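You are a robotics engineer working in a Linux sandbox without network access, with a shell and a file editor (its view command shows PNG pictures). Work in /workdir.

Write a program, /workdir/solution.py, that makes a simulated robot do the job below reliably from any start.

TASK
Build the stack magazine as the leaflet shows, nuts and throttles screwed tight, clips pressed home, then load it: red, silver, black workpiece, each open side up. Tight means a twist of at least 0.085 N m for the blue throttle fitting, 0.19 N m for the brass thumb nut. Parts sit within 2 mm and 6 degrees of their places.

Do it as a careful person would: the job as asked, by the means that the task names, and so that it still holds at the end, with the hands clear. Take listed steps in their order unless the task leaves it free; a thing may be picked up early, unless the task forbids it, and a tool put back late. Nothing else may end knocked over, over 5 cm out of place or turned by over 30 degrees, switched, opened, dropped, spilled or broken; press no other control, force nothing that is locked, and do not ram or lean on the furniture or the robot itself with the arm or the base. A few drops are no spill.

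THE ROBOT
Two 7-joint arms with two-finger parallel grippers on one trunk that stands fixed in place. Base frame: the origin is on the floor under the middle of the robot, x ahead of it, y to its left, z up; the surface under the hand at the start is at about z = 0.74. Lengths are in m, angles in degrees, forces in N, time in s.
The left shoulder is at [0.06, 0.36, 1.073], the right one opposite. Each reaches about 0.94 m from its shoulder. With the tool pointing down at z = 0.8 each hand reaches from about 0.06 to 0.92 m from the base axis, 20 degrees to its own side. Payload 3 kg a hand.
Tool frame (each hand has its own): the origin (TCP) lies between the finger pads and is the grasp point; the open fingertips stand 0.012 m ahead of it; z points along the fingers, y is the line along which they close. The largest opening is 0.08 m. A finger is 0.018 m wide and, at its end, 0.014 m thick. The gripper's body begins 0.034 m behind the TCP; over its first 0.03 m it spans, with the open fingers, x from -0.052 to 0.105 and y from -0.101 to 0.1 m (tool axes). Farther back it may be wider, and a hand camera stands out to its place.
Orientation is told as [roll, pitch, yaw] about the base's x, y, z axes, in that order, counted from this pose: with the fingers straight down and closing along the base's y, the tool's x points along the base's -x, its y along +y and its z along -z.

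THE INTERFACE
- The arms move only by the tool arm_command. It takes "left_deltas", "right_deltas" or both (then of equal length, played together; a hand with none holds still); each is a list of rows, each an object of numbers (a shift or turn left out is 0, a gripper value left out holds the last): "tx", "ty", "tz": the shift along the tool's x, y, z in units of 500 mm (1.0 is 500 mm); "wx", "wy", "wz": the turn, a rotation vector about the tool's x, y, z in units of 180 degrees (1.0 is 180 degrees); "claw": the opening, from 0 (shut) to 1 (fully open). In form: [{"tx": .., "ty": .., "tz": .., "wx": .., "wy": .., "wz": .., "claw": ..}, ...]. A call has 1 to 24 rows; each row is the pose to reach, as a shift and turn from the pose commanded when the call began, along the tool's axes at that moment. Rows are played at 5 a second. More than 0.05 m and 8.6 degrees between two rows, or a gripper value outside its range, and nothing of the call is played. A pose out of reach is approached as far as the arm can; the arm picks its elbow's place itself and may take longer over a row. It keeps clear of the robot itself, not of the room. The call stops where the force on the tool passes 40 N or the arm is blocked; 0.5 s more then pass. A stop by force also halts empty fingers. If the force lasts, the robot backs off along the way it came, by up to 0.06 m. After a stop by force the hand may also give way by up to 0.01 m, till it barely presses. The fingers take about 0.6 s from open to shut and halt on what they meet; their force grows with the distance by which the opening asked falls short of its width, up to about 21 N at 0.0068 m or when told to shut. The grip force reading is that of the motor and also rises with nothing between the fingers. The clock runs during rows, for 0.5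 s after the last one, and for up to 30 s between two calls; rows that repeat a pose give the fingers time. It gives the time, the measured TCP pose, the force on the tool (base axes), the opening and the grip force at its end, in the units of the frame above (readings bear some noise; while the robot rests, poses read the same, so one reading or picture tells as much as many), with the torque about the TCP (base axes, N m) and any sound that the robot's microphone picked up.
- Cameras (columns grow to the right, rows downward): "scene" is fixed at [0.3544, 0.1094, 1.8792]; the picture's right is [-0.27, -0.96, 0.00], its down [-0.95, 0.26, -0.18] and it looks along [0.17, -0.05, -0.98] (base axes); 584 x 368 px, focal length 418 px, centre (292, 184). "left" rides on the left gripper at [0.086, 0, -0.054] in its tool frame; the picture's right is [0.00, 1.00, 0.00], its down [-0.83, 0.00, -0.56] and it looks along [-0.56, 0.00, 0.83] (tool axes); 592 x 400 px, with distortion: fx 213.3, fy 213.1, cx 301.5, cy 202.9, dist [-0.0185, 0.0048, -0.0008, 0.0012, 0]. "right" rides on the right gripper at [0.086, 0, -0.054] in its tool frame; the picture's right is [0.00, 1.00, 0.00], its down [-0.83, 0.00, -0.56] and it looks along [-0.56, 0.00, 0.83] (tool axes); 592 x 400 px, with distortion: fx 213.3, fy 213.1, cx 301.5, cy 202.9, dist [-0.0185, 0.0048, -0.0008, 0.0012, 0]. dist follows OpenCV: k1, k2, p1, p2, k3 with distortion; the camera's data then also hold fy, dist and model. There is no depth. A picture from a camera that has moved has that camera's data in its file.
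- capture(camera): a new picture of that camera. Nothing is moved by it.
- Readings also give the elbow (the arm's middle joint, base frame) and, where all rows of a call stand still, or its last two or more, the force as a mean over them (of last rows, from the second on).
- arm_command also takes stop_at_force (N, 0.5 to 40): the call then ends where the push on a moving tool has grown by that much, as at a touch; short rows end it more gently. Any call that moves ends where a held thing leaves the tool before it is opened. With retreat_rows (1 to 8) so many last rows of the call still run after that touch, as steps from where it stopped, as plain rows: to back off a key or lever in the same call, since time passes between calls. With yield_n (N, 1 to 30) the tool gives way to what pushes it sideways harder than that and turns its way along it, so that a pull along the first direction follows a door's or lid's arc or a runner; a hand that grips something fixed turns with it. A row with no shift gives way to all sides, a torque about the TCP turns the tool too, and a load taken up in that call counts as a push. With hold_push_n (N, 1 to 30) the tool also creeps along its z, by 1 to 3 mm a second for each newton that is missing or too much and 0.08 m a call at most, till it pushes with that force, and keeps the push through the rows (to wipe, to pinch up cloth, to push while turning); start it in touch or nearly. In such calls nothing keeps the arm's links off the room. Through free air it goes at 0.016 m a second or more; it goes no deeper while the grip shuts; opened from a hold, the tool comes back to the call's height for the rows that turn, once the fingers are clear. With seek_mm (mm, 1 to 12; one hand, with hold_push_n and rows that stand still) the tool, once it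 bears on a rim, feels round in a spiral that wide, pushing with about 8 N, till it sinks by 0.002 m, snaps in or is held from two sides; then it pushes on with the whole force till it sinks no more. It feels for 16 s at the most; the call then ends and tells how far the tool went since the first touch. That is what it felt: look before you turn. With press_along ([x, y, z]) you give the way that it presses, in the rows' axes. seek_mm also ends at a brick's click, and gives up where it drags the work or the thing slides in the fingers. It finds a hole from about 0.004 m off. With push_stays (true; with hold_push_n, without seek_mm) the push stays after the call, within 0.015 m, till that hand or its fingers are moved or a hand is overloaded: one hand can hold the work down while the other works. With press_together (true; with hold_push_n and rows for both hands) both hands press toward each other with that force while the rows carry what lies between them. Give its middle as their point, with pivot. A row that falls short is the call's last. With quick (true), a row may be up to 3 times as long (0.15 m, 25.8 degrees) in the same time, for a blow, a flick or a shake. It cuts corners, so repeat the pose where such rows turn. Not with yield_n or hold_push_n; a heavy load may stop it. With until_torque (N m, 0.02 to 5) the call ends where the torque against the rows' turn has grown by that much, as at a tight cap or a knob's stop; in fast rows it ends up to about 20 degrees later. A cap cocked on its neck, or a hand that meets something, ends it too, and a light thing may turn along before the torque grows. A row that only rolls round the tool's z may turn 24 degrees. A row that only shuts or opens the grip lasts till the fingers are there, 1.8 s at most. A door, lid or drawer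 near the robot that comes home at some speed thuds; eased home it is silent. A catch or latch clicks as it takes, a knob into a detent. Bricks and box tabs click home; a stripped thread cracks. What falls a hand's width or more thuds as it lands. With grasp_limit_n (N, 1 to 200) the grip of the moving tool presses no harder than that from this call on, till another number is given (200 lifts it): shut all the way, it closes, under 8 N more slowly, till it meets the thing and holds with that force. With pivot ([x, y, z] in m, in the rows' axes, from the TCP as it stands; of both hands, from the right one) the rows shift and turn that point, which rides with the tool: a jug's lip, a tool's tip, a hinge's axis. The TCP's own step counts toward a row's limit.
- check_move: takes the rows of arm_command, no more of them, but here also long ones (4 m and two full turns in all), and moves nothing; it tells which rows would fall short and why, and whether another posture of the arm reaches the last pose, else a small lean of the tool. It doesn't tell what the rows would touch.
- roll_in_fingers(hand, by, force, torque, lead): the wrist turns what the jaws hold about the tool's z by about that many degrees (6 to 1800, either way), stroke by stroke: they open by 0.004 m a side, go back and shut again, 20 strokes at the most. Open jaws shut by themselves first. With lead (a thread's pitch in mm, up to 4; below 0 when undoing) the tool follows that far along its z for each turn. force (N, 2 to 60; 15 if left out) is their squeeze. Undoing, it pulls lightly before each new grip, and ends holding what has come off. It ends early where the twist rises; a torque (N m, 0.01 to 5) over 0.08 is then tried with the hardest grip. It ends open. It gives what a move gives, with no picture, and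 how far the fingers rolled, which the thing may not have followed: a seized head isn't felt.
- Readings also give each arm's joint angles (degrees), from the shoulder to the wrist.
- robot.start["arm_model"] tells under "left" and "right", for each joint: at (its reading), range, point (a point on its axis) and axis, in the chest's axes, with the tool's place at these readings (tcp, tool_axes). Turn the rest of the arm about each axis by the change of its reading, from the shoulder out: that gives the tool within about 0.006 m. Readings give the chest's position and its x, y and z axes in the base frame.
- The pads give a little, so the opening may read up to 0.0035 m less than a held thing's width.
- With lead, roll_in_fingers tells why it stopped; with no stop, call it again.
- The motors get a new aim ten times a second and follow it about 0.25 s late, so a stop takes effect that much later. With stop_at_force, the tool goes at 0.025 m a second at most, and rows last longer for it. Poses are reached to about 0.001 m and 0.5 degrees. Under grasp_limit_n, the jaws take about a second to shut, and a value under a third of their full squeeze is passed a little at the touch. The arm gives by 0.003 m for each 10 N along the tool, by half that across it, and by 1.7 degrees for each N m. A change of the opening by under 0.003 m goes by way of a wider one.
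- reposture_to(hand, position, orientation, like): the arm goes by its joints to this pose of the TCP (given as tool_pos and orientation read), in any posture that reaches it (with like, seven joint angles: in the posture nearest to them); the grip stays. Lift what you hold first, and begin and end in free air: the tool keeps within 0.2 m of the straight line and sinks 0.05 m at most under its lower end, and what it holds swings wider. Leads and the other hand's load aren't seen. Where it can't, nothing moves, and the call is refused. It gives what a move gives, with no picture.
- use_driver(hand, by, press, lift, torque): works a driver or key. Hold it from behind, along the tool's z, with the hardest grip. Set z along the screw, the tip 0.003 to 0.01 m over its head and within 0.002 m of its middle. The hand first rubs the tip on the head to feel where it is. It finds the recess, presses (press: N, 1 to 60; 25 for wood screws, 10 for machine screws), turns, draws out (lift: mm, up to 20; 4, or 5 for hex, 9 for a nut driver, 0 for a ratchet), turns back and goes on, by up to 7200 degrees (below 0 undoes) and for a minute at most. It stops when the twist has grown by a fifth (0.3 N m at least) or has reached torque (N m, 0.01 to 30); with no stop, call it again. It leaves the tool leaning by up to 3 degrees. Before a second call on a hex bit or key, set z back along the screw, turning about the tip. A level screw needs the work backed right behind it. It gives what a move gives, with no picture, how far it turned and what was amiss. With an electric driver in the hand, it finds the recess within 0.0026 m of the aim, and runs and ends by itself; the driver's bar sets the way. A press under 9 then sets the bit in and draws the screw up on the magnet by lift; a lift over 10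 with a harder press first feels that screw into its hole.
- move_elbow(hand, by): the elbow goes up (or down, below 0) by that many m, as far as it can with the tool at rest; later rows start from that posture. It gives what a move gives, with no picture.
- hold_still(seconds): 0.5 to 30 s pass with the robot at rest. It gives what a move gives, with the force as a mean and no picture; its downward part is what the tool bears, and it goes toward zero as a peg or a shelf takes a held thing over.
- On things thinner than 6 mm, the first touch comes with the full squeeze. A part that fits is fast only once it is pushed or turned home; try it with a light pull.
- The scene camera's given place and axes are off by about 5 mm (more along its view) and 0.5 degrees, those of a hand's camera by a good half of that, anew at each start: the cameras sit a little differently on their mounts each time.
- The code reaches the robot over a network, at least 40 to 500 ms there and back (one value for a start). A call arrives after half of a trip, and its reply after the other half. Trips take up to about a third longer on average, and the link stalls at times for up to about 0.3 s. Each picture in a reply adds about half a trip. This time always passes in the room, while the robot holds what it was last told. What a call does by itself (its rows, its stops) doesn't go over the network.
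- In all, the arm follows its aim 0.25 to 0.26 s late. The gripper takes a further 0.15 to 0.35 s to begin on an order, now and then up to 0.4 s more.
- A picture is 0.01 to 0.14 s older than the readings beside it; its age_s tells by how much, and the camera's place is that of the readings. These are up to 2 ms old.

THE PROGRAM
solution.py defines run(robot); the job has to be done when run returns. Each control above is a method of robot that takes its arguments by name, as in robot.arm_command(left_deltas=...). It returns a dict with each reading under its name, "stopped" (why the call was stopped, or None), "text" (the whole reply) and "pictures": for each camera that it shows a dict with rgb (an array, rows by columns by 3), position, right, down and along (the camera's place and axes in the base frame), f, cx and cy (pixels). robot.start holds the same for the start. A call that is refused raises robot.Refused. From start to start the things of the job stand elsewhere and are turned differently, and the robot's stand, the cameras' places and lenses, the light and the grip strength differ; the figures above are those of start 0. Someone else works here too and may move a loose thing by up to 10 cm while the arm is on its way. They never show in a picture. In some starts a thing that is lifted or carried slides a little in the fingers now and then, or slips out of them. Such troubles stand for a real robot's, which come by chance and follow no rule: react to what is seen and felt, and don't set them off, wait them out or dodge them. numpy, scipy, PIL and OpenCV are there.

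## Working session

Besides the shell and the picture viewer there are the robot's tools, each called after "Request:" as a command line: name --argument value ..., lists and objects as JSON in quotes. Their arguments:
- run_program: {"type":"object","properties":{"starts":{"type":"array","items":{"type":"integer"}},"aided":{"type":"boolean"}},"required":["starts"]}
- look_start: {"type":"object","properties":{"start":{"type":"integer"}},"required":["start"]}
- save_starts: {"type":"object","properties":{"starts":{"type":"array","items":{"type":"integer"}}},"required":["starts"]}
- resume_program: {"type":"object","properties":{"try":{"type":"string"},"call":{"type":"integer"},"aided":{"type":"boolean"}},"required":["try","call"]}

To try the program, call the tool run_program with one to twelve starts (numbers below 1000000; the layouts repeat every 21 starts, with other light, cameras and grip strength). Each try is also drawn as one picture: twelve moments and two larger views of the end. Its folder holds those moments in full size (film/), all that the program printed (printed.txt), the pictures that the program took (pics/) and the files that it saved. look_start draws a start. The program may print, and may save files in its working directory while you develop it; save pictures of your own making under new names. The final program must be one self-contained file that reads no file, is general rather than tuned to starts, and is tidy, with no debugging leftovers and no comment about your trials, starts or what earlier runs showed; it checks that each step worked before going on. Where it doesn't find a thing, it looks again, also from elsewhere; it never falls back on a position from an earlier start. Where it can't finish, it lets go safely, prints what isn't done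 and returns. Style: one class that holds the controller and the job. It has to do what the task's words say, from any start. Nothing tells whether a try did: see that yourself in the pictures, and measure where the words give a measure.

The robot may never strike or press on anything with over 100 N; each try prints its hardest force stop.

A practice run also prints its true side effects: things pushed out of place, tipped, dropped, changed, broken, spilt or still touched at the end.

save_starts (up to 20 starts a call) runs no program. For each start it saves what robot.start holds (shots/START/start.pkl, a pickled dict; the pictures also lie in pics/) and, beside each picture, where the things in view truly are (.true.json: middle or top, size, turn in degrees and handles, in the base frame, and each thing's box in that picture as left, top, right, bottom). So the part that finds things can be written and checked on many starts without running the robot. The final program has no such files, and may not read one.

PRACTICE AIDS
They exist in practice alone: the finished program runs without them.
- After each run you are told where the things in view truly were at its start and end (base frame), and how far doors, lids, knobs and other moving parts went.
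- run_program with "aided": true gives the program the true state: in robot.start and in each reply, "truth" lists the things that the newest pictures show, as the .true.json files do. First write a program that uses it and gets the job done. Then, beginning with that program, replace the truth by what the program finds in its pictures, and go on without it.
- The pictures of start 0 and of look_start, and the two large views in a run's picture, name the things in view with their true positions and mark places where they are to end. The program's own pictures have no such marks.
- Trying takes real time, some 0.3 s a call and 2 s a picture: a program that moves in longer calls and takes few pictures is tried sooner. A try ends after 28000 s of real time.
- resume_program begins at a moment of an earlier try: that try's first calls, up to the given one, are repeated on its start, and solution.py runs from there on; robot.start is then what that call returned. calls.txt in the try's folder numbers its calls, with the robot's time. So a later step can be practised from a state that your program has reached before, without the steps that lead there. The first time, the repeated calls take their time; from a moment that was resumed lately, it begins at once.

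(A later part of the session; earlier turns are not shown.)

```bash
cd /workdir/dev; sed -n 421,810p src/d_job.py
```

```text
        spares = [part for part in self.loose() if part.name == step.name]
        plan = cheapest(self.plan(part, step) for part in spares)
        if not plan or (plan.cost > AWKWARD and upright(plan.part.frame)):
            plan = cheapest([plan, *map(self.plan_drawing, spares), *(self.plan_clearing(part, step) for part in spares)])
        if not plan:
            raise RuntimeError(f"no hand can get at the {step.name}" if spares else f"no {step.name} is to be seen")
        return plan

    # ------------------------------------------------------------ handling

    def aim(self, part, hand, planned):
        """Looks at the part from over a pose planned for it; returns that pose as the look corrects it, None if it is far out."""
        relative = inv(part.frame) @ planned
        self.approach(hand, raised(planned, 0.06))
        view = self.look(hand)
        if not self.recognise(part, view) or not self.check_neighbours(part, view):
            return None
        goal = min((part.frame @ spin @ relative for spin in spins(part.name)), key=lambda goal: angle(inv(planned) @ goal))
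        return goal if angle(inv(planned) @ goal) < 12 and distance(planned, goal) < 0.012 else None

    def rub(self, hand, start, trail, push):
        """Takes shut fingertips down to a pose and along a trail from there, pushing down on what they meet if asked."""
        self.move(hand, raised(start, 0.015), gap=0, stop_at_force=6)
        self.move(hand, raised(start, -0.01 if push else 0), 0.002, stop_at_force=2)
        if push:
            self.press(hand, push, trail[1:] - trail[0])
        else:
            self.play({hand: [shift(*way) @ self.tool(hand) for way in trail[1:] - trail[0]]}, stop_at_force=8)

    def draw(self, part, way, stroke):
        """Draws a part over the table with the fingertips and looks where it has got to."""
        start = self.aim(part, way.hand, shift(*stroke.trail[0]) @ way.pose)
        if start is not None:
            self.rub(way.hand, start, stroke.trail, stroke.push)
            self.settle(part, stroke.frames[-1])
            self.withdraw(way.hand)
            self.recognise(part, self.look(way.hand))

    def pick(self, part, hold):
        """Grips the part and lifts it; False if a close look or the fingers tell that it lies otherwise than planned."""
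        hand, grip = hold.hand, hold.grip
        goal = self.aim(part, hand, part.frame @ hold.spin @ grip.pose)
        if goal is None:
            return False
        self.move(hand, raised(goal, 0.03), gap=grip.gap, stop_at_force=10)
        if self.move(hand, raised(goal, 0.007), 0.005, stop_at_force=6):
            self.move(hand, goal, 0.003, stop_at_force=6)
        if (self.tool(hand) - goal)[2, 3] < 0.003:
            self.set_gap(hand, 0)
        width = self.gap(hand) + 0.001
        if not -0.004 - 0.004 * (not upright(part.frame)) < width - grip.width < 0.004:
            self.set_gap(hand, grip.gap)
            self.lift(hand, 0.06)
            return False
        part.held = inv(self.tool(hand)) @ goal @ inv(grip.pose)
        part.held[1, 3] = inv(grip.pose)[1, 3]
        part.hand, part.width, part.carrier, part.misses, self.load = hand, width, None, [], part
        self.lift(hand, 0.025, 0.01)
        return True

    def measure_held(self, view):
        """Finds how the held part sits in the fingers, where it may have slid or, if it is long, swung."""
        part = self.load
        guesses = [slide @ part.held for slide in SLIDES]
        if size(part.name, np.eye(4))[0] > 90:
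            guesses += [turn("y", swing) @ part.held for swing in (-8, 8)]
            guesses += [part.held @ shift(x * MM) for x in (-24, -12, 12, 24)]
        slack = (2, 0.3, 1.5, 1, 3 if KINDS[part.name].period else 1, 1)
        trials = [rate(part, view.tool @ guess, [view], slack, self.others(part), view.tool) for guess in guesses]
        part.frame = max(trials, key=lambda trial: trial.merit + 0.08 * (trial is trials[0])).frame
        part.held = inv(view.tool) @ part.frame

    def best_spin(self, frame):
        """The turn of the held part at this frame that suits the arm best."""
        part = self.load
        maps, points = padded(self.heights(part)), hand_points(round(part.width + 0.008, 3))
        tools = [(spin, frame @ spin @ inv(part.held)) for spin in spins(part.name)]
        return min(tools, key=lambda item: (pose_cost(part.hand, item[1], points, maps), stretch(part.hand, item[1])
                                            + abs(wrist_turn(part.hand, item[1])) / 1000))[0]

    def release(self):
        part, self.load = self.load, None
        part.frame = self.tool(part.hand) @ part.held
        self.set_gap(part.hand, part.width + 0.008)
        self.withdraw(part.hand)

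    def withdraw(self, hand):
        self.lift(hand, 0.03, 0.008)
        self.lift(hand, 0.03, gap=0.08)

    def put_down(self, spot):
        part, hand = self.load, self.load.hand
        spot = spot @ self.best_spin(spot)
        self.travel(hand, raised(spot @ inv(part.held), 0.025))
        self.measure_held(self.look(hand))
        goal = spot @ inv(part.held)
        room = apply(goal, hand_points(round(part.width, 3)))[:, 2].min() - TABLE - 0.001
        if self.move(hand, raised(goal, 0.006), 0.005, stop_at_force=5):
            self.move(hand, raised(goal, -min(room, 0.005)), 0.002, stop_at_force=3)
        self.release()
        part.frame = shift(*(part.frame - spot)[:2, 3], TABLE - bounds(part.shape, spot)[0][2]) @ spot

    def let_go(self):
        """Sets a part that is still in the hand down on a free spot."""
        part = self.load
        if part:
            self.lift(part.hand, KINDS[part.name].entry + 0.01, 0.01)
            grip = Record(pose=inv(part.held), gap=round(part.width + 0.008, 3), cost=0)
            rest = rests(part.name)[rest_of(part.name, self.tool(part.hand) @ part.held)]
            plan = self.plan_relay(part, [Record(hand=part.hand, grip=grip, cost=0)], rest)
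            if not plan:
                raise RuntimeError(f"there is no room to set the {part.name} down")
            self.put_down(plan.spot)

    def draw_plate_near(self):
        """Pulls the bare plate toward the robot by a stud, as long as a hand would be cramped at one of its places."""
        for _ in range(2):
            maps = padded(with_parts(self.furniture, [self.plate]))
            if self.done or all(any(place.cost < CRAMPED for place in self.places(step, maps)) for step in LEAFLET):
                return
            stud = self.plate.frame @ shift(*STUD)
            ways = [grip(np.eye(4), (0, 19, yaw, 12, 0), pitch) for yaw, pitch in product(range(0, 360, 45), PITCHES)]
            for hold in holds("plate", stud, product(HANDS, ways), padded(self.heights()))[:1]:
                hand, goal = hold.hand, stud @ hold.grip.pose
                self.approach(hand, raised(goal, 0.06))
                self.move(hand, goal, 0.005, gap=hold.grip.gap, stop_at_force=6)
                self.set_gap(hand, 0)
                self.move(hand, shift(-0.022) @ self.tool(hand), 0.003, stop_at_force=25)
                self.plate.frame = shift(*(self.tool(hand) - goal)[:2, 3]) @ self.plate.frame
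                self.set_gap(hand, hold.grip.gap)
                self.withdraw(hand)
                self.plate.lost = True
                self.find_lost()

    def fetch(self, step):
        """Gets a part for this step into a hand, in a grip that will do at its place."""
        for _ in range(12):
            self.find_lost()
            plan = self.next_move(step)
            if plan.stroke:
                self.draw(plan.part, plan.hold, plan.stroke)
            elif self.pick(plan.part, plan.hold):
                if plan.spot is None:
                    return plan.part
                self.put_down(plan.spot)
        raise RuntimeError(f"the {step.name} could not be picked up")

    # ------------------------------------------------------------ the job

    def real_seat(self, step, view, slack, nudges=(np.eye(4),)):
        """Where the view shows the part of a step that is done."""
        rest = Record(shape=assembly([done for done in self.done if done is not step and not done.fall]), frame=self.plate.frame)
        seat, others = self.plate.frame @ step.seat, [rest, self.load] if self.load else [rest]
        trials = [rate(new_part(step.name, seat), seat @ nudge, [view], slack, others) for nudge in nudges]
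        best = max(trials, key=lambda trial: trial.merit + 0.03 * (trial is trials[0]))
        return best.frame if best.support > 0.35 else seat

    def exact_target(self, step, view):
        """The step's target, moved along with the part that it lies on; by half if it is to fall through onto the plate."""
        if not step.base:
            return self.target(step)
        base = next(done for done in self.done if done.name == step.base)
        seat = self.plate.frame @ base.seat
        offset = untwist(inv(seat) @ self.real_seat(base, view, (1, 1, 0, 0, 0, 0.5)))
        return seat @ twist(offset / 2 if step.fall else offset) @ inv(seat) @ self.target(step)

    def line_up(self, step):
        """Brings the held part just over its place and returns the tool's pose at which it would be there."""
        part, hand, entry = self.load, self.load.hand, KINDS[step.name].entry
        for _ in range(4):
            spin = self.best_spin(self.target(step))
            above = raised(self.target(step) @ spin @ inv(part.held), entry + 0.02)
            if distance(above, self.tool(hand)) < 0.01 and angle(inv(above) @ self.tool(hand)) < 10:
                self.move(hand, above, 0.008)
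            else:
                self.travel(hand, above)
            view = self.look(hand)
            self.measure_held(view)
            if self.track_plate(view):
                goal = self.exact_target(step, view) @ spin @ inv(part.held)
                if distance(goal, above) < 0.006 and angle(inv(goal) @ above) < 4:
                    self.move(hand, raised(goal, entry + 0.009), 0.004, stop_at_force=8)
                    self.move(hand, raised(goal, entry + 0.003), 0.002, stop_at_force=8)
                    return goal
        raise RuntimeError(f"the {step.name} could not be lined up")

    def insert(self, step):
        """Lowers the held part into its place by feel and lets it go there."""
        hand, kind = self.load.hand, KINDS[step.name]

        def short():
            return (self.tool(hand) - goal)[2, 3]

        def snapped():
            return kind.clips and self.clips_home > clips_before

        for attempt in range(3):
            goal, clips_before = raised(self.line_up(step), kind.thread), self.clips_home
            self.move(hand, raised(goal, 0 if step.fall else -0.005), 0.003, stop_at_force=5)
            levers = step.name == "throttle" and not attempt
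            for feeling in [{}] + [{"seek_mm": 3}] * (0 if levers else 2):
                if short() > 0.002 and not snapped():
                    self.press(hand, 6 if step.fall or kind.thread else 10, **feeling)
            if kind.clips and not snapped() and short() < kind.entry - 0.002:
                self.lift(hand, -short() - 0.008, 0.003, stop_at_force=18)
            leeway = 0.002 if kind.clips or kind.thread else 0.003 + 0.0025 * attempt
            if snapped() or (short() < leeway and distance(self.tool(hand), goal) < 0.004):
                if step.fall or step.name == "pusher":
                    self.centre(step)
                elif step.name == "rail":
                    outward = self.plate.frame[:3, 1] * np.sign(step.seat[1, 3])
                    self.move(hand, shift(*0.002 * outward) @ self.tool(hand), 0.0005, stop_at_force=2.5)
                return self.release()
            clips_before = self.clips_home
            came_out = self.lift(hand, kind.entry + 0.005 - short(), 0.001 if kind.thread else 0.004,
                                 stop_at_force=10 if kind.thread else 15)
            if kind.thread and (not came_out or self.clips_home < clips_before):
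                self.press(hand, 6)
                return self.release()
        raise RuntimeError(f"the {step.name} would not go in")

    def centre(self, step):
        """Shifts a held part that has play in its place to the middle of it."""
        part, hand = self.load, self.load.hand
        if not step.fall:
            self.lift(hand, 0.004, 0.003)
        view = self.look(hand)
        self.measure_held(view)
        self.track_plate(view)
        error = self.exact_target(step, view) @ inv(part.frame)
        squared = turn("z", heading(error) if KINDS[part.name].period else 0) @ shift(*-part.frame[:2, 3])
        goal = shift(*apply(error, part.frame[:3, 3])[:2]) @ squared @ self.tool(hand)
        for _ in range(4):
            if distance(self.tool(hand), goal) > 0.0005:
                self.move(hand, goal, 0.003, stop_at_force=3)
        if not step.fall:
            self.lift(hand, -0.008, 0.002, stop_at_force=4)

    def clips_open(self):
        return self.clips_home < sum(KINDS[step.name].clips for step in self.done)

    def secure_clips(self):
        """If a clip has popped, draws each clipped part over its seat and presses it, until one has snapped home again."""
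        clipped = [step for step in self.done if KINDS[step.name].clips]
        for step in clipped[:1] + clipped:
            if not self.clips_open():
                return
            top = UP * (top_view(SHAPES[step.name], np.eye(4), np.zeros((1, 1, 2)))[1].item() + 0.004)
            point = apply(self.plate.frame @ step.seat, top)
            way = fingertip_way((point, padded(self.heights())))
            if way:
                self.approach(way.hand, raised(shift(*point) @ way.pose, 0.05))
                view = self.look(way.hand)
                self.track_plate(view)
                real = self.real_seat(step, view, (4, 1, 2, 1, 1, 1), [shift(x * MM) for x in (0, -4, 4, -8, 8)])
                home = apply(self.plate.frame @ step.seat, top)
                trail = np.linspace(apply(real, top), 2 * home - apply(real, top), 7)
                self.rub(way.hand, shift(*trail[0]) @ way.pose, trail, 4)
                self.press(way.hand, 12)
                self.withdraw(way.hand)

    def straddle(self, part, hand, height):
        """Brings the open fingers down round a nut or a throttle; returns how much higher they stay if they must lean."""
        point = np.r_[part.frame[:2, 3], height]
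        outward = np.cross(point - shoulder(hand), UP)
        leans = [np.radians(degrees) * outward / norm(outward) for degrees in range(15)]
        lean = next((lean for lean in leans if stretch(hand, tool_at(point, lean, 0)) < 0.708), leans[-1])
        goal = raised(tool_at(point, lean, middle_yaw(hand, point)), 0.02 * norm(lean))
        self.approach(hand, raised(goal, 0.03))
        self.move(hand, raised(goal, 0.012), 0.005, gap=(KINDS[part.name].grips[0][3] + 14) * MM, stop_at_force=6)
        self.move(hand, goal, 0.003, stop_at_force=6)
        return goal[2, 3] - height

    def screw(self, part, step):
        """Turns a nut or a throttle on its thread until the twist has twice reached its torque; returns the hand."""
        kind, hand, seat = KINDS[part.name], nearer_hand(part.frame[:3, 3]), self.target(step)[2, 3]
        self.secure_clips()
        stops, spare = 0, self.straddle(part, hand, seat + kind.turn_at + kind.thread / 2)
        for _ in range(int(kind.thread / (2 * LEAD * MM)) + 6):
            height = seat + kind.turn_at + max(part.frame[2, 3] - seat, 0) / 2 + spare
            for _ in range(2):
                if abs(height - self.tool(hand)[2, 3]) > 0.0006:
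                    self.lift(hand, height - self.tool(hand)[2, 3], 0.002, stop_at_force=6)
            start, clips_before = self.tool(hand), self.clips_home
            reply = self.call("roll_in_fingers", hand=hand, by=720, force=60, torque=kind.torque, lead=LEAD)
            drift, told = shift(*(self.tool(hand) - start)[:2, 3]), reply["stopped"] or ""
            self.plate.frame = drift @ self.plate.frame
            part.frame = raised(drift @ part.frame, -float(reply.get("fingers rolled", 0)) / 360 * LEAD * MM)
            slip = re.search(r"at about ([\d.]+) N m", told)
            stops += "torque asked for" in told or bool(slip and float(slip[1]) >= 0.9 * kind.torque)
            amiss = told and not slip and "torque asked for" not in told
            if stops == 2 or amiss or self.clips_home < clips_before:
                break
        self.set_gap(hand, (kind.grips[0][3] + 14) * MM)
        self.withdraw(hand)
        if stops < 2:
            raise RuntimeError(f"the {part.name} did not come tight")
        return hand

    def inspect(self, part, step, hand, highest=0.0):
        """Checks with the camera that the part sits at its place, or at most this much over it."""
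        if step.fall:
            return self.inspect_load(part, step, hand)
        view = self.look(hand)
        self.track_plate(view)
        seat = self.plate.frame @ step.seat
        trials = [rate(part, raised(seat, rise), [view], (1.5, 1.5, 2, 1.5, 1.5, 2), self.others(part))
                  for rise in (highest, 0, 0.004, 0.008)]
        best = max(trials, key=lambda trial: trial.merit + 0.1 * (trial is trials[0]))
        part.lost = best.colour < 0.3 or best.support < 0.4
        if part.lost:
            raise RuntimeError(f"the {part.name} did not stay in its place")
        part.frame = best.frame
        if max(distance(best.frame, seat), best.frame[2, 3] - seat[2, 3] - highest) > 0.0025:
            raise RuntimeError(f"the {part.name} does not sit home")

    def inspect_load(self, part, step, hand):
        """Looks down the tube: the workpiece must show there, with its rims at its seat and not caught higher up."""
        view = self.look_down(hand, (self.plate.frame @ step.seat)[:3, 3] + 0.14 * UP)
        self.track_plate(view)
        part.frame = self.plate.frame @ step.seat
        part.lost = (agreement(part, [view]) or 0) < 0.3
        if part.lost:
            raise RuntimeError(f"the {part.name} is not in the tube")
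        home, *caught = (max(fit(Record(name=part.name, shape=part.shape[1:], frame=part.frame @ shift(x, y, rise)), [view],
                                 (1.5, 1.5, 1.5, 2, 2, 0), (3, 2.5, 2.5)) for x, y in product((-0.001, 0.001), repeat=2))
                         for rise in (0, 0.023, step.fall))
        if max(caught) > home + 0.18:
            raise RuntimeError(f"the {part.name} is caught in the tube")

    def in_place(self, step):
        """A part that already sits in the step's place, or on its thread there, after an earlier attempt."""
        point, thread = self.target(step)[:3, 3], KINDS[step.name].thread
        for part in self.parts:
            if part.name == step.name and distance(part.frame, self.target(step)) < 0.03:
                hand = nearer_hand(point)
                self.look_from(hand, point + UP * (0.09 + thread), middle_yaw(hand, point))
                with suppress(RuntimeError):
                    self.inspect(part, step, hand, thread)
                    return part
        return None

    def mount(self, step):
        part, thread = self.in_place(step), KINDS[step.name].thread
        if not part:
            part = self.fetch(step)
            self.insert(step)
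            self.inspect(part, step, part.hand, thread)
        if thread:
            self.inspect(part, step, self.screw(part, step))
        self.parts = [other for other in self.parts if other is not part]
        self.done.append(step)
        self.plate.shape = assembly([done for done in self.done if not done.fall])

    def persist(self, task, *arguments):
        """Does a task, and after a mishap puts down what is held and tries again."""
        for attempts_left in reversed(range(ATTEMPTS)):
            try:
                self.let_go()
                return task(*arguments)
            except (RuntimeError, self.robot.Refused):
                if not attempts_left:
                    raise

    def run(self):
        try:
            self.persist(self.survey)
            self.persist(self.draw_plate_near)
            for step in LEAFLET[len(self.done):]:
                self.persist(self.mount, step)
                self.persist(self.secure_clips)
            print("Not done: a clip would not snap home." if self.clips_open() else "The magazine is built and loaded.")
        except (RuntimeError, self.robot.Refused) as trouble:
            print(f"Stopped: {trouble}. Not done: {', '.join(step.name for step in LEAFLET[len(self.done):])}.")
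        for hand in HANDS:
            with suppress(RuntimeError, self.robot.Refused):
                self.persist(self.park, hand)


def run(robot):
    Assembler(robot).run()
```

```bash
cd /workdir/dev; cat src/z_dev.py; cat c9.py; cat j.sh lg.sh; cat mk.py e0.py ed.py; cat p1.py
```

```text
# ======== development harness (not part of the final program)
import pickle, zlib, base64, time as _time, traceback, sys as _sys
np.set_printoptions(suppress=True, linewidth=200, precision=1)
DEV = Record(n=0, views=[], truth={}, last={}, log=open('log.txt', 'w'), job=open('job.txt', 'w'), t=0, cap=2400, A=None, rates=[])
def say(*a):
    print(f'[{DEV.n}]', *a, file=DEV.log, flush=True)
def job(*a):
    say('##', *a); print(f'[{DEV.n}]', *a, file=DEV.job, flush=True)
def mm(T): return untwist(T) * [1e3, 1e3, 1e3, 57.296, 57.296, 57.296]
class Proxy:
    def __init__(s, r): s._r = r; s.start = r.start; s.Refused = r.Refused
    def __getattr__(s, name):
        def f(**k):
            DEV.n += 1
            if DEV.t > DEV.cap: raise SystemError('time cap')
            try: r = getattr(s._r, name)(**k)
            except s.Refused as e:
                job('!REFUSED', name, str(e)[:200]); raise
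            DEV.t = r.get('time', DEV.t)
            for t in r.get('truth', []) or []: DEV.truth.setdefault(t['name'], []).append((DEV.n, t['centre'], t.get('yaw'), t.get('tilt')))
            if name not in ('capture',):
                h = k.get('hand') or ('left' if 'left_deltas' in k else 'right')
                opts = {a: b for a, b in k.items() if 'deltas' not in a and a not in ('press_along', 'hand')}
                rows = k.get(h + '_deltas', [])
                if rows and 'claw' in rows[0]: opts['gap'] = round(rows[0]['claw'] * 80, 1)
                known = ('time', 'chest', 'stops so far') + tuple(x + y for x in HANDS for y in ('_', ' joints allow'))
                extra = [l for l in r['text'].split('\n') if l.strip() and not l.startswith(known)]
                if h + '_tool_pos' in r:
                    say(f"{r['time']:.0f}s", name[:4], h[0], len(rows), opts or '', 'at', np.array(r[h + '_tool_pos']) * 1e3, np.array(r[h + '_orientation']), 'F', r[h + '_ft_force'], 'M', r[h+'_moment'], 'gap', round(r[h + '_finger_gap'] * 1e3, 1), r[h + '_finger_force'], *extra, '| q', [round(x) for x in r[h + '_joint angles']] if len(rows) > 5 or extra else '')
                else: say(name, r['text'])
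                st = r.get('stopped') or ''
                if name == 'roll_in_fingers': job('  roll', r.get('fingers rolled'), r.get('strokes'), np.array(r[h + '_tool_pos']) * 1e3, st[:70], r.get('heard', ''))
                elif 'seek_mm' in k: job('  seek', [v for a, v in r.items() if 'went' in a], st.split(': ', 1)[-1][:60], r.get('heard', ''))
                elif name == 'reposture_to': job('  !reposture', h)
                elif st and 'as much as was asked' not in st: job('  !stop', st[:120], r.get('heard', ''))
                elif any('out of reach' in l for l in extra): job('  !reach', [l[-110:] for l in extra if 'out of reach' in l])
                elif r.get('heard'): job('  heard', r['heard'])
            return r
        return f
def wrap_method(name, before=None, after=None):
    old = getattr(Assembler, name)
    def new(self, *a, **k):
        if before: before(self, *a)
        try: r = old(self, *a, **k)
        except RuntimeError as e:
            if not getattr(e, 'told', 0): e.told = 1; job('!!', name, e)
            raise
        if after: after(self, r, *a)
        return r
    setattr(Assembler, name, new)
def _looked(self, v, hand):
    v.n = DEV.n
    DEV.views.append(dict(n=DEV.n, hand=hand, tool=v.tool, gap=v.gap, intr=(v.fx, v.fy, v.cx, v.cy, v.dist), parts=[(p.name, p.frame.copy()) for p in self.parts], done=len(self.done), png=cv2.imencode('.png', np.uint8(np.clip(v.image + .5, 0, 255)))[1]))
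def where(F): return f'{F[:3, 3] * 1e3} {heading(F):.0f}' + (f' tilt {np.degrees(np.arccos(min(F[2, 2], 1))):.0f}' if F[2, 2] < .9995 else '')
_rate = rate
def rate(part, guess, views, slack, others, pivot=None):
    t = _rate(part, guess, views, slack, others, pivot); t.guess = guess; t.by = _sys._getframe(1).f_code.co_name
    DEV.rates.append(t); return t
def rated(tag, name, by=None):
    T = [t for t in DEV.rates if t.name == name and (by is None or t.by in by)]
    if T:
        t = max(T, key=lambda t: t.merit); d = mm(inv(T[0].guess) @ t.frame)
        job(f'  {tag} {name} s{t.support:.2f} c{t.colour:.2f}', (f'#{[q is t for q in T].index(True)}' if t is not T[0] else ''), 'd', d)
def clear(*a): DEV.rates = []
def _planned(self, p, step):
    if p.stroke: return job(f'  !plan draw {p.part.name} {where(p.part.frame)} {p.hold.hand[0]} lean {np.degrees(norm(lean_of(p.hold.pose))):.0f} push {p.stroke.push} cost {p.cost:.0f} -> {where(p.stroke.frames[-1])}')
    g = p.hold.grip
    job(f'  plan {p.part.name} {where(p.part.frame)} {p.hold.hand[0]} lean {np.degrees(norm(lean_of(p.part.frame @ p.hold.spin @ g.pose))):.0f} x {g.pose[0, 3] * 1e3:.0f} cost {p.cost:.0f}', '' if p.spot is None else '-> ' + where(p.spot))
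def _surveyed(self, r):
    job('survey', 'lost:', [p.name for p in self.parts if p.lost], 'plate', where(self.plate.frame))
def _enlisted(self, p, name, views):
    t = max([t for t in DEV.rates if t.frame is p.frame] or DEV.rates[:1], key=lambda t: t.merit)
    (job if t.merit + t.score < SURE else say)(f'  enlist {name} {where(p.frame)} m{t.score:.2f} s{t.support:.2f} c{t.colour:.2f}')
def _mount(self, step):
    job(f'== {len(self.done)} {step.name} t={DEV.t:.0f}'); checkpoint(self)
def _located(self, r, part):
    T = sorted([t for t in DEV.rates if t.name == part.name], key=lambda t: -t.merit - t.score)[:3]
    job('  !located' if not part.lost else '  !NOT located', part.name, where(part.frame), [f'{where(t.frame)} m{t.score:.2f} s{t.support:.2f} c{t.colour:.2f}' for t in T])
def _neigh(self, r, part, view):
    if not r: job('  !neighbours gone', [p.name for p in self.parts if p.lost])
def _picked(self, r, part, hold):
    job('  picked' if r else '  !not picked', f'gap {self.gap(hold.hand) * 1e3:.1f}')
def _lined(self, goal, step): DEV.goal = goal
def _release(self):
    if getattr(DEV, 'goal', None) is not None: job('  release off', (self.tool(self.load.hand) - DEV.goal)[:3, 3] * 1e3)
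    DEV.goal = None
wrap_method('look', None, _looked)
wrap_method('survey', None, _surveyed)
wrap_method('enlist', clear, _enlisted)
wrap_method('next_move', None, _planned)
wrap_method('locate', clear, _located)
wrap_method('recognise', clear, lambda s, r, p, v: rated('see' if r else '!unseen', p.name))
wrap_method('check_neighbours', None, _neigh)
wrap_method('measure_held', clear, lambda s, r, v: rated('held', s.load.name))
wrap_method('track_plate', clear, lambda s, r, v: rated('plate' if r else '!plate', 'plate'))
wrap_method('real_seat', clear, lambda s, r, st, *a: rated('base', st.name))
wrap_method('pick', None, _picked)
wrap_method('line_up', None, _lined)
wrap_method('release', _release)
_inspect = Assembler.inspect
def inspect(self, part, *a):
    try: return _inspect(self, part, *a)
    finally: rated('inspect', part.name, ('inspect', '<listcomp>'))
Assembler.inspect = inspect
_fit = fit
def fit(part, *a):
    s = _fit(part, *a)
    if _sys._getframe(1).f_code.co_name == '<genexpr>' and len(part.shape) == 2: DEV.rims.append(round(s, 2))
    return s
def _rims0(*a): DEV.rims = []
wrap_method('inspect_load', _rims0, lambda s, r, p, *a: job('  rims', [max(DEV.rims[i:i + 4]) for i in (0, 4, 8)], [v[-1][1:] for k, v in DEV.truth.items() if k == p.name]))
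wrap_method('draw', None, lambda s, r, p, *a: job('  drawn', where(p.frame)))
for _n in ('mount',): wrap_method(_n, _mount)
for _n in ('call', 'travel', 'insert', 'screw', 'fetch', 'let_go', 'secure_clips'): wrap_method(_n)
def checkpoint(self):
    state = {k: v for k, v in self.__dict__.items() if k not in ('robot', 'readings')}
    open(f'ck_{DEV.n}.pkz', 'wb').write(zlib.compress(pickle.dumps(state)))
def devrun(robot, body):
    A = DEV.A = Assembler(Proxy(robot))
    if STATE:
        A.__dict__.update(pickle.loads(zlib.decompress(base64.b85decode(STATE)))); DEV.n = CALL0
        for p in A.parts: p.__dict__.setdefault('confirmed', False)
        Assembler.survey = lambda self: None
    t0 = _time.time()
    try: body(A)
    except Exception: job('!!!CRASH', traceback.format_exc()); print(traceback.format_exc()[-120:])
    finally:
        pickle.dump(dict(views=DEV.views, truth=DEV.truth, mounts=A.mounts, tones=A.tones), open('dev.pkl', 'wb'))
        job('end', len(A.done), 'sim', A.readings['time'], 'real', round(_time.time() - t0))
"""planner dry run: c9.py plain K.. | c9.py drop SEED N"""
from p1 import *
import glob,copy
S={}
for f in sorted(glob.glob('../runs/0[12]*_start*/ck_*.pkz'),key=lambda f:(f.split('/')[2][:3],-int(f.split('ck_')[1][:-4]))):
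    if int(f.split('ck_')[1][:-4])<75 and f.split('/')[2][:3] in('017','018','019','020','021'): S[int(f.split('start')[1].split('/')[0])%21]=f[8:]
def world(k):
    if k in S: return load(S[k])
    parts,H,free=pickle.load(open(f'map{k}.pkl','rb'))
    A=Assembler(Record(start={})); A.parts=[new_part(p.kind,p.frame) for p in parts]; A.furniture=H; A.free=free; A.plate=A.parts[0]
    for p in A.parts:
        if p.name=='reed': p.carrier=[q for q in A.parts if q.name=='holder'][0]
    return A
def desc(pl):
    if pl.stroke: return f'STROKE{pl.hold.hand[0]}{np.degrees(norm(lean_of(pl.hold.pose))):.0f}p{pl.stroke.push}({pl.cost:.0f})'
    g=pl.hold.grip; T=pl.part.frame@pl.hold.spin@g.pose
    return f'{pl.hold.hand[0]}{np.degrees(norm(lean_of(T))):.0f}'+(f'x{g.pose[0,3]*1e3:.0f}' if abs(g.pose[0,3])>.02 else '')+f'({pl.cost:.0f})'
def dostep(A,st):
    o='';n=0
    if all(p.cost>CRAMPED for p in A.places(st,padded(with_parts(A.furniture,[A.plate])))): A.plate.frame=shift(-.025)@A.plate.frame; o+='DRAW '
    for _ in range(7):
        try: pl=A.next_move(st)
        except RuntimeError: o+='NONE'; pl=Record(part=[p for p in A.parts if p.name==st.name][0]); break
        o+=(pl.part.name if pl.part.name!=st.name else '')+desc(pl)
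        if pl.stroke: pl.part.frame=pl.stroke.frames[-1]; o+='> '; continue
        if pl.spot is None: break
        pl.part.frame=pl.spot; pl.part.carrier=None; o+=f'>{rest_of(pl.part.name,pl.spot) or ""} '
    else: o+='LOOP'
    finish(A,st,pl.part); return o
def finish(A,st,part):
    A.parts=[p for p in A.parts if p is not part]; A.done.append(st); A.plate.shape=assembly([d for d in A.done if not d.fall])
if __name__=='__main__':
  if sys.argv[1]=='plain':
    for k in map(int,sys.argv[2:]):
        A=world(k); t0=time.time(); out=[st.name[:4]+':'+dostep(A,st) for st in LEAFLET]
        print(k,round(time.time()-t0),' '.join(o for o in out if '>' in o or 'NONE' in o or 'DRAW' in o or 'S' in o),flush=True)
  else:
    for seed in range(int(sys.argv[2]),int(sys.argv[3])):
        R=np.random.default_rng(seed); k=R.integers(20); A=world(k); i=R.integers(18)
        if k==15: A.plate.frame=shift(-.025)@A.plate.frame
        for st in LEAFLET[:i]: finish(A,st,[p for p in A.parts if p.name==st.name][0])
        st=LEAFLET[i]; part=[p for p in A.parts if p.name==st.name][-1]
        A.parts=[p for p in A.parts if p is part or p.name!=st.name]
        H=A.heights(part); home=part.frame; idx=R.integers(len(rests(st.name)))
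        if st.name in('rail','cylinder','pusher','bridge') and size(st.name,rests(st.name)[idx])[2]>45: idx=0
        for _ in range(200):
            a=R.uniform(0,1)**2; xy=home[:2,3]*(1-a)+a*A.target(st)[:2,3]+R.normal(0,.02,2)
            F=shift(*xy,TABLE)@turn('z',heading(home)+R.normal(0,25) if size(st.name,np.eye(4))[0]>90 else R.uniform(0,360))@rests(st.name)[idx]
            P=apply(F,skin(part.shape,.004)); h=H[cells(P)]
            if h.max()==0 and A.free[cells(P)].all(): break
            if h.max()<.015 and (h>0).mean()>.6: F=raised(F,h.max()); break
        part.frame=F; part.carrier=None; t0=time.time(); o=dostep(A,st)
        print(seed,'L',k,st.name,'rest',idx,np.round(F[:3,3]*1e3),o,f'{time.time()-t0:.0f}s',flush=True)
#!/bin/bash
# j.sh RUN PATTERN [from to width]: compact job log
awk -v a=${3:-0} -v b=${4:-99999} '/^\[/{n=substr($1,2)+0} n>=a && n<=b' /workdir/runs/$1/job.txt | grep -E "$2" | sed -E 's/ +/ /g; s/\[ /[/g; s/the twist at the wrist rose to the torque asked for/TIGHT/; s/it turns too hard, or the strokes slip, at about/SLIP/; s/it sank and bears again.*comm/sank/; s/; the commanded pose.*//; s/stopped in row/row/; s/0\.00/.00/g; s/ $//' | cut -c1-${5:-150}
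#!/bin/bash
# lg.sh run from to : compact log between call numbers
awk -v a=$2 -v b=$3 '{n=substr($1,2)+0} n>=a && n<=b' /workdir/runs/$1/log.txt | sed -E 's/arm_ //; s/stop_at_force/saf/; s/stopped in row ([0-9]+) \([a-z]+ hand\): the force on the tool changed.*/STOP@\1/; s/; the commanded pose.*//; s/ +/ /g; s/\[ /[/g; s/[{}\x27]//g; s/, /,/g; s/the [a-z]+ tool went since the first touch:/went/' | cut -c1-${4:-260}
"""mk.py [experiment.py [checkpoint.pkz]] -> ../solution.py ; no args: the clean program"""
import sys,base64,re
s=''.join(open(f'/workdir/dev/src/{f}.py').read() for f in('a_geom','b_see','c_plan','d_job'))
open('/workdir/dev/main.py','w').write(s)
if len(sys.argv)>1:
    s+=open('/workdir/dev/src/z_dev.py').read()
    s+='STATE=%r\nCALL0=%d\n'%((base64.b85encode(open(sys.argv[2],'rb').read()).decode(),int(re.findall(r'ck_(\d+)',sys.argv[2])[0])) if len(sys.argv)>2 else (None,0))
    s+=open(sys.argv[1]).read()+'\ndef run(robot): devrun(robot, body)\n'
open('/workdir/solution.py','w').write(s)
compile(s,'solution.py','exec')
def body(A): A.run()
def sub(p,old,new,cnt=1):
    s=open(p).read(); assert s.count(old)>=1,(p,old[:60]); open(p,'w').write(s.replace(old,new,cnt))
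def between(p,a,b,new):
    s=open(p).read(); i=s.index(a); j=s.index(b,i); open(p,'w').write(s[:i]+new+s[j:])
A,B,C,D,Z=(f'/workdir/dev/src/{f}.py' for f in('a_geom','b_see','c_plan','d_job','z_dev'))
from off import *
import glob
def topmap(A,area=(.3,1.1,-.62,.68),s=1,extra=()):
    H=A.heights(); x0,x1,y0,y1=area
    im=np.dstack([np.clip(255-H*2500,40,255)]*3).astype(np.uint8); im[A.furniture>0]=(im[A.furniture>0]*[1,.6,.6]).astype(np.uint8); im[(A.free==0)&(H==0)]=(200,200,255)
    for P,c in extra: im[cells(P)]=c
    a,b=cells(np.array([x0,y0])),cells(np.array([x1,y1]))
    im=im[a[0]:b[0],a[1]:b[1]].transpose(1,0,2)[::-1,::-1]
    return cv2.resize(np.ascontiguousarray(im),None,fx=s,fy=s,interpolation=cv2.INTER_NEAREST)
def load(path):
    A=Assembler(Record(start={})); A.__dict__.update(state(path)); return A
if __name__=='__main__':
    mont('m',[topmap(load(p)) for p in('019_start15/ck_50.pkz','019_start16/ck_64.pkz','019_start18/ck_32.pkz','019_start19/ck_51.pkz')],2)
```

```bash
cd /workdir/dev; for s in 84 85 86 88 89 92 93 94 96 98 100 102; do echo "-- $s"; awk '/== /{name=$4} name=="throttle" && /roll|pop|snap|release|== /{print}' ../runs/028_start$s/job.txt | sed -E 's/ +/ /g; s/the twist at the wrist rose to the torque asked for/TIGHT/; s/it turns too hard, or the strokes slip, at about/SLIP/' | cut -c1-110; done
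```

```text
-- 84
[153] == 5 throttle t=358
[165] release off [ 0.1 -0.4 2.3]
[175] roll 720.0 5 [699.5 228.6 799.1] 
[178] roll 312.0 4 [699.1 229. 799.4] TIGHT 
[179] roll 2.0 2 [699.1 228.9 799.4] TIGHT 
[183] == 6 throttle t=496
[204] release off [-0.3 -0.1 2. ]
[214] roll 720.0 6 [699.6 140.6 799.2] 
[216] roll 302.0 4 [699.4 140.9 800. ] TIGHT 
[217] roll 2.0 2 [699.3 140.9 799.9] TIGHT 
-- 85
[132] == 5 throttle t=275
[144] release off [-0.6 -0.4 2.2]
[152] roll 720.0 5 [670.6 195.8 798.4] 
[154] roll 312.0 4 [670.1 195.3 798.6] TIGHT 
[156] roll 2.0 2 [670.2 195.3 799.5] TIGHT 
[160] == 6 throttle t=405
[172] release off [-0.3 0.4 2.4]
[180] roll 720.0 6 [669. 107.9 799.9] 
[181] roll 302.0 4 [668.5 107.6 798.7] TIGHT 
[184] roll 2.0 2 [668.5 107.7 799.8] TIGHT 
-- 86
[149] == 5 throttle t=371
[161] release off [-0. 0.1 2.5]
[169] roll 720.0 6 [698.7 78.8 798.3] 
[171] roll 302.0 4 [698.3 78.1 799. ] TIGHT 
[173] roll 2.0 2 [698.4 78.4 800. ] TIGHT 
[177] == 6 throttle t=512
[191] release off [0. 0.1 2.4]
[199] roll 720.0 6 [698.5 -9.6 799.5] 
[200] roll 351.0 5 [698.3 -9.6 799. ] TIGHT 
[202] roll 2.0 2 [698.5 -9.7 799.8] TIGHT 
-- 88
[147] == 5 throttle t=342
[159] release off [-0.7 -0.2 2.6]
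[167] roll 720.0 6 [768.1 149. 798.9] 
[169] roll 345.0 5 [768.4 148.7 799.5] TIGHT 
[170] roll 2.0 2 [768.4 148.6 799.5] TIGHT 
[174] == 6 throttle t=482
[186] release off [-0.4 -0.2 2.5]
[194] roll 700.0 6 [766.9 60.6 798.8] it has come off its thread and is still held pop
[197] == 6 throttle t=572
[204] heard snap
[213] roll 369.0 5 [766.8 60.6 799.6] TIGHT 
[214] roll 2.0 2 [766.8 60.7 799.6] TIGHT 
-- 89
[143] == 5 throttle t=301
[155] release off [ 0.1 -0.4 2.1]
[163] roll 720.0 5 [705.5 187.2 798.1] 
[165] roll 170.0 3 [705.3 187.9 799.5] it has come off its thread and is still held pop
[168] == 5 throttle t=407
[175] heard snap
[183] roll 174.0 4 [705.7 186.8 800.3] TIGHT 
[184] roll 2.0 2 [705.6 186.8 800.3] TIGHT 
[188] == 6 throttle t=474
[200] release off [-0.1 0. 2.4]
[208] roll 720.0 6 [706.3 99.5 799.5] 
[209] roll 354.0 5 [706.5 98.8 798.5] TIGHT 
[211] roll 2.0 2 [706.6 98.7 799.5] TIGHT 
-- 92
[166] == 5 throttle t=365
[178] release off [-0.2 -0.1 2.5]
[186] roll 720.0 6 [726.3 154.3 799.4] 
[187] roll 302.0 4 [726.1 154.5 798.7] TIGHT 
[189] roll 1.0 2 [726.9 154.4 799.3] TIGHT 
[193] == 6 throttle t=499
[205] release off [0.1 0.2 2.1]
[213] roll 710.0 6 [728.4 65.2 800. ] it has come off its thread and is still held pop
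[216] == 6 throttle t=588
[223] heard snap
[232] roll 354.0 5 [728.4 66.3 799. ] TIGHT 
[235] roll 2.0 2 [728.8 65.3 800.1] TIGHT pop
[243] heard snap
-- 93
[180] == 5 throttle t=412
[192] release off [-0.1 -0.1 2.5]
[202] roll 720.0 6 [698.5 129.4 797.8] 
[204] roll 354.0 5 [697.3 129.4 800.1] TIGHT 
[205] roll 2.0 2 [697.4 128.9 800. ] TIGHT 
[209] == 6 throttle t=558
[221] release off [-0.2 -0.1 2.7]
[230] roll 720.0 6 [698.2 40.9 798.8] 
[232] roll 170.0 3 [697.6 41.5 799.6] it has come off its thread and is still held pop
[235] == 6 throttle t=666
[242] heard snap
[251] roll 174.0 4 [697.2 41.4 798.8] TIGHT 
[254] roll 2.0 2 [696.5 41.6 801. ] TIGHT pop
[262] heard snap
-- 94
[165] == 5 throttle t=395
[180] release off [ 0.1 -0.1 2.4]
[190] roll 180.0 3 [ 595.5 -117.3 799.4] it has come off its thread and is still held pop
[193] == 5 throttle t=475
[200] heard snap
[208] roll 720.0 5 [ 595.5 -116.9 797.9] 
[210] roll 135.0 3 [ 595.7 -116.9 799.5] TIGHT 
[211] roll 2.0 2 [ 595.7 -116.9 799.4] TIGHT 
[215] == 6 throttle t=589
[228] release off [-0.2 0.1 2.2]
[236] roll 720.0 5 [589.7 -30.6 799.6] pop
[239] == 6 throttle t=678
[250] heard snap
[259] roll 312.0 4 [590. -29.8 799.2] TIGHT 
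[261] roll 2.0 2 [590.1 -30.4 800.2] TIGHT 
-- 96
[155] == 5 throttle t=392
[167] release off [0. 0.3 2.5]
[176] roll 720.0 6 [746.6 240.3 798.3] 
[178] roll 303.0 4 [746.6 240.9 798.5] TIGHT 
[180] roll 2.0 2 [746.6 241. 799.5] TIGHT 
[184] == 6 throttle t=533
[197] release off [-0.3 0.3 2.8]
[205] roll 720.0 6 [741.7 152.8 799.1] 
[207] roll 303.0 4 [741.5 152.7 799.7] TIGHT 
[208] roll 2.0 2 [741.5 152.8 799.6] TIGHT 
-- 98
[131] == 5 throttle t=304
[144] release off [-0.2 0.1 2.3]
[154] roll 720.0 6 [730.6 132.9 798.5] 
[156] roll 303.0 4 [730.1 132.8 799.5] TIGHT 
[157] roll 2.0 2 [729.7 133. 799.3] TIGHT 
[161] == 6 throttle t=444
[174] release off [-0.3 0.2 2.8]
[182] roll 720.0 6 [720.1 45.2 799.6] 
[183] roll 302.0 4 [720. 45.6 799.4] TIGHT 
[184] roll 1.0 2 [720.3 45.6 799.4] TIGHT 
-- 100
[184] == 5 throttle t=449
[196] release off [-0.4 0.1 3. ]
[204] roll 720.0 6 [742. 104.5 799. ] 
[206] roll 303.0 4 [741.3 105. 799.6] TIGHT 
[207] roll 1.0 2 [741.4 105. 799.6] TIGHT 
[211] == 6 throttle t=582
[224] release off [0.2 0.2 2.7]
[232] roll 720.0 6 [740.6 16.7 798.8] pop
[235] == 6 throttle t=680
[242] heard snap
[251] roll 345.0 5 [740.7 16.9 799.4] TIGHT 
[252] roll 13.0 2 [740.8 16.6 799.4] TIGHT 
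-- 102
[197] == 5 throttle t=471
[209] release off [-0. 0.1 2.4]
[218] roll 720.0 6 [717.4 87.7 798.6] 
[221] roll 354.0 5 [717.2 87.3 798.3] TIGHT 
[223] roll 2.0 2 [717.2 87.2 799.7] TIGHT 
[227] == 6 throttle t=617
[239] release off [-0.3 0.1 2.6]
[250] roll 720.0 6 [716.5 -0.8 798.8] pop
[253] == 6 throttle t=722
[261] heard snap
[270] roll 344.0 5 [716.7 -0.4 799.6] TIGHT 
[271] roll 2.0 2 [716.7 -0.4 799.5] TIGHT 
```

```bash
cd /workdir/dev; ./lg.sh 028_start93 226 234 230; echo; for s in 84 85 86 88 89 92 93 94 96 98 100 102; do echo "-- $s"; awk '/== /{name=$4} name=="pusher" && /held|seek|release|!|plate|plan/{print}' ../runs/028_start$s/job.txt | sed -E 's/ +/ /g; s/\[ /[/g' | cut -c1-110; done
```

```text
[226] 587s l 6 gap: 80.0 at [697.2 41.1 829.7] [0.1 -0.2 -71.9] F [-0.3,1.2,-0.4] M [0.0,-0.04,-0.02] gap 79.4 0.2 | q [15,47,14,86,-14,48,-38]
[227] 588s l 4 saf: 6,gap: 30.0 at [699. 42.1 814.3] [0.2 -0.2 -71.4] F [0.6,0.3,0.8] M [0.0,-0.01,-0.01] gap 30.2 0.0 | q 
[228] 590s l 5 saf: 6 at [698.7 40.3 799.7] [-0.2 0.2 -71.4] F [-0.2,0.1,0.4] M [0.01,0.01,-0.02] gap 30.2 0.0 | q 
[229] 591s l 1 saf: 6 at [698.4 40.5 800.8] [-0.2 0.2 -71.4] F [0.8,0.3,0.8] M [0.01,0.01,0.01] gap 30.2 0.0 | q 
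[230] 644s roll l 0 by: 720,force: 60,torque: 0.115,lead: 0.8 at [698.2 40.9 798.8] [-0.7 0.5 -72.2] F [1.0,0.4,0.1] M [0.02,-0.01,-0.02] gap 27.8 0.1 fingers rolled: 720.0 strokes: 6 | q [17,51,12,84,-12,48,-39]
[230] ## roll 720.0 6 [698.2 40.9 798.8] 
[231] 645s l 1 saf: 6 at [697.6 40.2 800. ] [-0.7 0.5 -72.2] F [-0.2,-0.6,0.3] M [0.0,0.01,0.02] gap 27.8 0.1 | q 
[232] 662s roll l 0 by: 720,force: 60,torque: 0.115,lead: 0.8 at [697.6 41.5 799.6] [-1. 0.4 -62.2] F [-0.3,0.3,-0.7] M [0.03,0.02,0.01] gap 16.9 29.8 heard: pop fingers rolled: 170.0 strokes: 3 stopped: it has come off its thread
[232] ## roll 170.0 3 [697.6 41.5 799.6] it has come off its thread and is still held pop
[233] 663s l 1 gap: 30.0 at [697.6 41.5 799.7] [-1. 0.4 -62.2] F [0.6,-0.7,0.3] M [-0.02,-0.01,-0.01] gap 29.7 0.0 | q 
[234] 664s l 4 at [698.3 42.3 830.3] [-1. 0.4 -62.2] F [-0.3,1.2,0.0] M [0.02,0.02,0.01] gap 29.7 0.0 | q 

-- 84
[112] plan pusher [678. 366.7 740. ] -77 l lean 0 x -17 cost 9 
[122] held pusher s0.56 c0.97 #4 d [0.5 0.3 1.2 0.3 0. 0.5]
[122] plate plate s0.75 c0.97 d [0.4 0.7 0. 0. -0. 0. ]
[127] held pusher s0.59 c0.95 d [-0.2 -0.4 -0.5 -0.4 1.1 -0.5]
[127] plate plate s0.67 c0.96 d [0.1 0.2 0. 0. 0. 0.1]
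[131] release off [0.8 -0. 1.1]
[135] plate plate s0.68 c0.97 d [-0.3 -0.4 -0. 0. -0. -0.1]
-- 85
[89] plan pusher [649. 370. 740.] 24 l lean 0 x -17 cost 8 
[99] held pusher s0.58 c0.96 #5 d [-0.1 0.2 0.5 0.2 0.3 0.1]
[99] plate plate s0.69 c0.95 d [0.1 -0.5 -0. -0. -0. 0. ]
[104] seek [[-0.0026, 0.0009, -0.0258]] it sank and bears again, or is held from two sides; the comm 
[106] held pusher s0.63 c0.96 #5 d [0.1 -0.2 2.6 -0.3 -3.3 -0.1]
[106] plate plate s0.65 c0.99 d [0.2 0.1 0. 0. 0. -0.1]
[110] release off [0.5 -1.2 1.4]
[114] plate plate s0.69 c0.98 d [-0.2 -0. -0. -0. -0. 0.1]
-- 86
[112] plan pusher [618.8 183.7 740. ] -138 l lean 0 x -17 cost 10 
[123] held pusher s0.42 c0.96 d [-0.6 0. 0.8 0.3 0.1 -0.2]
[123] plate plate s0.69 c0.98 d [0.4 0.1 -0. -0. -0. 0. ]
[128] held pusher s0.54 c0.90 d [0. -0. -0.1 -0. 0.2 0.1]
[128] plate plate s0.67 c0.97 d [-0.3 0.1 -0. 0. -0. 0.1]
[129] release off [0.9 -0.2 0.7]
[133] plate plate s0.68 c0.97 d [0.2 0.1 0. -0. -0. -0. ]
-- 88
[108] plan pusher [646. 169.2 740. ] 175 l lean 10 x -17 cost 14 
[119] held pusher s0.64 c0.95 d [-0.3 0.1 0.8 0.1 -0. 0. ]
[119] plate plate s0.64 c0.95 d [0.3 0. -0. 0. -0. -0. ]
[124] held pusher s0.58 c0.91 d [-0.3 -0.1 0.2 -0.2 0.1 -0. ]
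[124] plate plate s0.65 c0.98 d [-0.1 -0.1 -0. -0. -0. 0. ]
[125] release off [0.5 -0.6 0.5]
[129] plate plate s0.71 c0.99 d [-0.1 0.2 0. -0. -0. 0. ]
-- 89
[88] plan pusher [549.6 335. 740. ] 106 l lean 0 x -17 cost 20 -> [520. 240. 740.] 30
[97] held pusher s0.72 c0.97 d [0. 0.2 0. 0.5 0.1 0.3]
[102] plan pusher [519.7 240.4 740. ] 30 l lean 0 x -17 cost 8 
[113] held pusher s0.66 c0.97 #5 d [0.5 0. 2.5 0.2 -2.8 -0.5]
[113] plate plate s0.67 c0.97 d [-0.2 0.3 -0. 0. -0. -0.2]
[118] held pusher s0.66 c0.90 #6 d [-0.5 -0.4 -0.7 -0.1 1.6 -0.5]
[118] plate plate s0.67 c0.99 d [-0.1 0.3 -0. 0. -0. 0.3]
[123] release off [0.6 -0.4 0.9]
[127] plate plate s0.63 c0.96 d [-0. -0.1 -0. -0. -0. -0. ]
-- 92
[124] plan pusher [905.5 311. 740. ] -108 l lean 20 x 11 cost 31 
[134] held pusher s0.72 c1.00 d [0. 0.9 0.1 0.1 0. -0.2]
[134] plate plate s0.61 c0.97 d [-0.6 -0.9 0. 0. 0. 0.1]
[139] seek [[0.0016, 0.0024, -0.0261]] it sank and bears again, or is held from two sides; the comm 
[141] held pusher s0.69 c0.99 d [-0.1 -0.2 0. -0.3 0. 0.2]
[141] plate plate s0.65 c0.98 d [-0. -0.1 0. 0. 0. 0.1]
[146] release off [-0.2 -0. 1.1]
[150] plate plate s0.61 c0.98 d [0.1 0.1 0. 0. -0. -0. ]
-- 93
[125] plan pusher [583.3 213.7 740. ] 168 l lean 0 x -17 cost 9 
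[136] held pusher s0.43 c0.96 d [0.2 0.3 1.5 0.5 -0.5 -0. ]
[136] plate plate s0.68 c0.95 d [0.3 0.3 -0. 0. -0. 0.1]
[141] seek [[0.0, -0.0022, 0.0]] 
[142] seek [[-0.0022, 0.0033, -0.0258]] it sank and bears again, or is held from two sides; the comm 
[144] held pusher s0.56 c0.90 #6 d [0.1 -0.2 -0.5 -0.2 0.6 -0.2]
[144] plate plate s0.64 c0.98 d [-0.1 0.3 0. 0. 0. 0.1]
[149] release off [1.5 -0.9 2.1]
[153] plate plate s0.64 c0.93 d [0. -0.2 0. -0. -0. -0.2]
-- 94
[111] plan pusher [459.7 417.6 740. ] -164 l lean 0 x -17 cost 8 
[121] held pusher s0.74 c1.00 d [-0.3 -0.1 0.1 -0.1 -0. -0.2]
[121] plate plate s0.50 c0.95 d [-0.4 -0.3 0. 0. -0. 0.2]
[126] held pusher s0.67 c0.96 d [-0.4 -0.1 -0.5 -0.3 0.9 0.4]
[126] plate plate s0.38 c0.93 #1 d [-0. 0.1 0. -0. 0. 0.1]
[127] release off [0. -0.1 0.1]
[131] plate plate s0.63 c0.94 d [0. -0.4 0. -0. 0. -0.2]
-- 96
[109] plan pusher [709.3 365.4 740. ] -90 l lean 0 x -17 cost 8 
[118] held pusher s0.62 c0.96 #6 d [-0.5 0.2 -0.1 0.1 1.9 0.1]
[118] plate plate s0.69 c0.89 d [0.5 0.2 -0. -0. -0. -0.2]
[123] seek [[0.0012, 0.0019, -0.0257]] it sank and bears again, or is held from two sides; the comm 
[124] seek [[-0.0026, 0.0032, -0.0005]] 
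[127] held pusher s0.59 c0.96 d [0.1 0.1 0.6 0.2 -0.9 0.1]
[127] plate plate s0.64 c0.94 d [0.3 0.2 -0. 0. -0. 0.2]
[133] held pusher s0.52 c0.90 #6 d [-0.6 -0.5 -1.3 -0.4 2.2 -0.5]
[133] plate plate s0.58 c0.98 d [-0.1 -0.4 0. 0. 0. -0.2]
[135] release off [-0.3 0.6 1.7]
[139] plate plate s0.60 c0.90 d [-0.5 -0.1 0. -0. -0. 0.1]
-- 98
[89] plan pusher [644. 314.2 740. ] -63 l lean 0 x -17 cost 8 
[99] held pusher s0.55 c0.96 #5 d [0.5 0.1 2.7 -0.1 -2.9 0.1]
[99] plate plate s0.71 c0.98 d [-0.1 0. -0. 0. -0. 0. ]
[104] seek [[-0.0023, 0.0027, -0.0001]] 
[106] held pusher s0.49 c0.95 #6 d [-0.4 0.3 -2.7 0.3 3.7 0.2]
[106] plate plate s0.70 c1.00 d [0.3 -0.8 -0. 0. -0. -0.2]
[111] release off [-1.1 1.7 0.8]
[115] plate plate s0.65 c0.96 d [-0.2 -0.1 0. -0. -0. -0.1]
-- 100
[127] plan pusher [583.1 117.9 740. ] -60 r lean 0 x -17 cost 8 
[136] !stop stopped in row 12 (right hand): the held thing left the tool; the commanded pose is now the measur
[136] !! call the pusher slipped in the fingers
[144] !located pusher [658.9 91.1 740. ] -90 ['[658.9 91.1 740. ] -90 m1.11 s0.70 c0.92', '[658.7 91.1 761.1] 
[144] plan pusher [658.9 91.1 740. ] -90 r lean 0 x 11 cost 28 
[154] held pusher s0.61 c1.00 d [-0.2 0.5 -3.9 -0.5 0.2 0.5]
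[154] plate plate s0.48 c0.97 #1 d [-0.4 0.2 0. 0. -0. 0.1]
[159] seek [[0.0013, 0.0006, -0.0266]] it sank and bears again, or is held from two sides; the comm 
[161] held pusher s0.74 c0.99 #5 d [-0.2 -0.1 0.6 0.1 0.1 0.4]
[161] plate plate s0.52 c0.93 d [-0.1 -0.2 0. 0. -0. -0. ]
[163] release off [-1. -0.2 0.1]
[167] plate plate s0.58 c0.96 d [0.1 -0.1 0. 0. 0. 0. ]
-- 102
[160] plan pusher [679.9 194.2 740. ] -78 l lean 0 x -17 cost 12 
[170] held pusher s0.42 c0.98 #5 d [-0.3 0.1 1.2 0.2 -1.1 -0. ]
[170] plate plate s0.63 c0.97 d [-0.2 0.1 -0. 0. -0. 0.1]
[175] held pusher s0.53 c0.92 #6 d [0.5 -0.1 -0.2 -0.3 0.6 -0.2]
[175] plate plate s0.68 c0.96 d [0.1 -0.1 -0. 0. -0. 0.2]
[177] release off [-0.4 0.8 1.1]
[181] plate plate s0.70 c0.96 d [0.1 -0.1 -0. 0. -0. -0.2]
```

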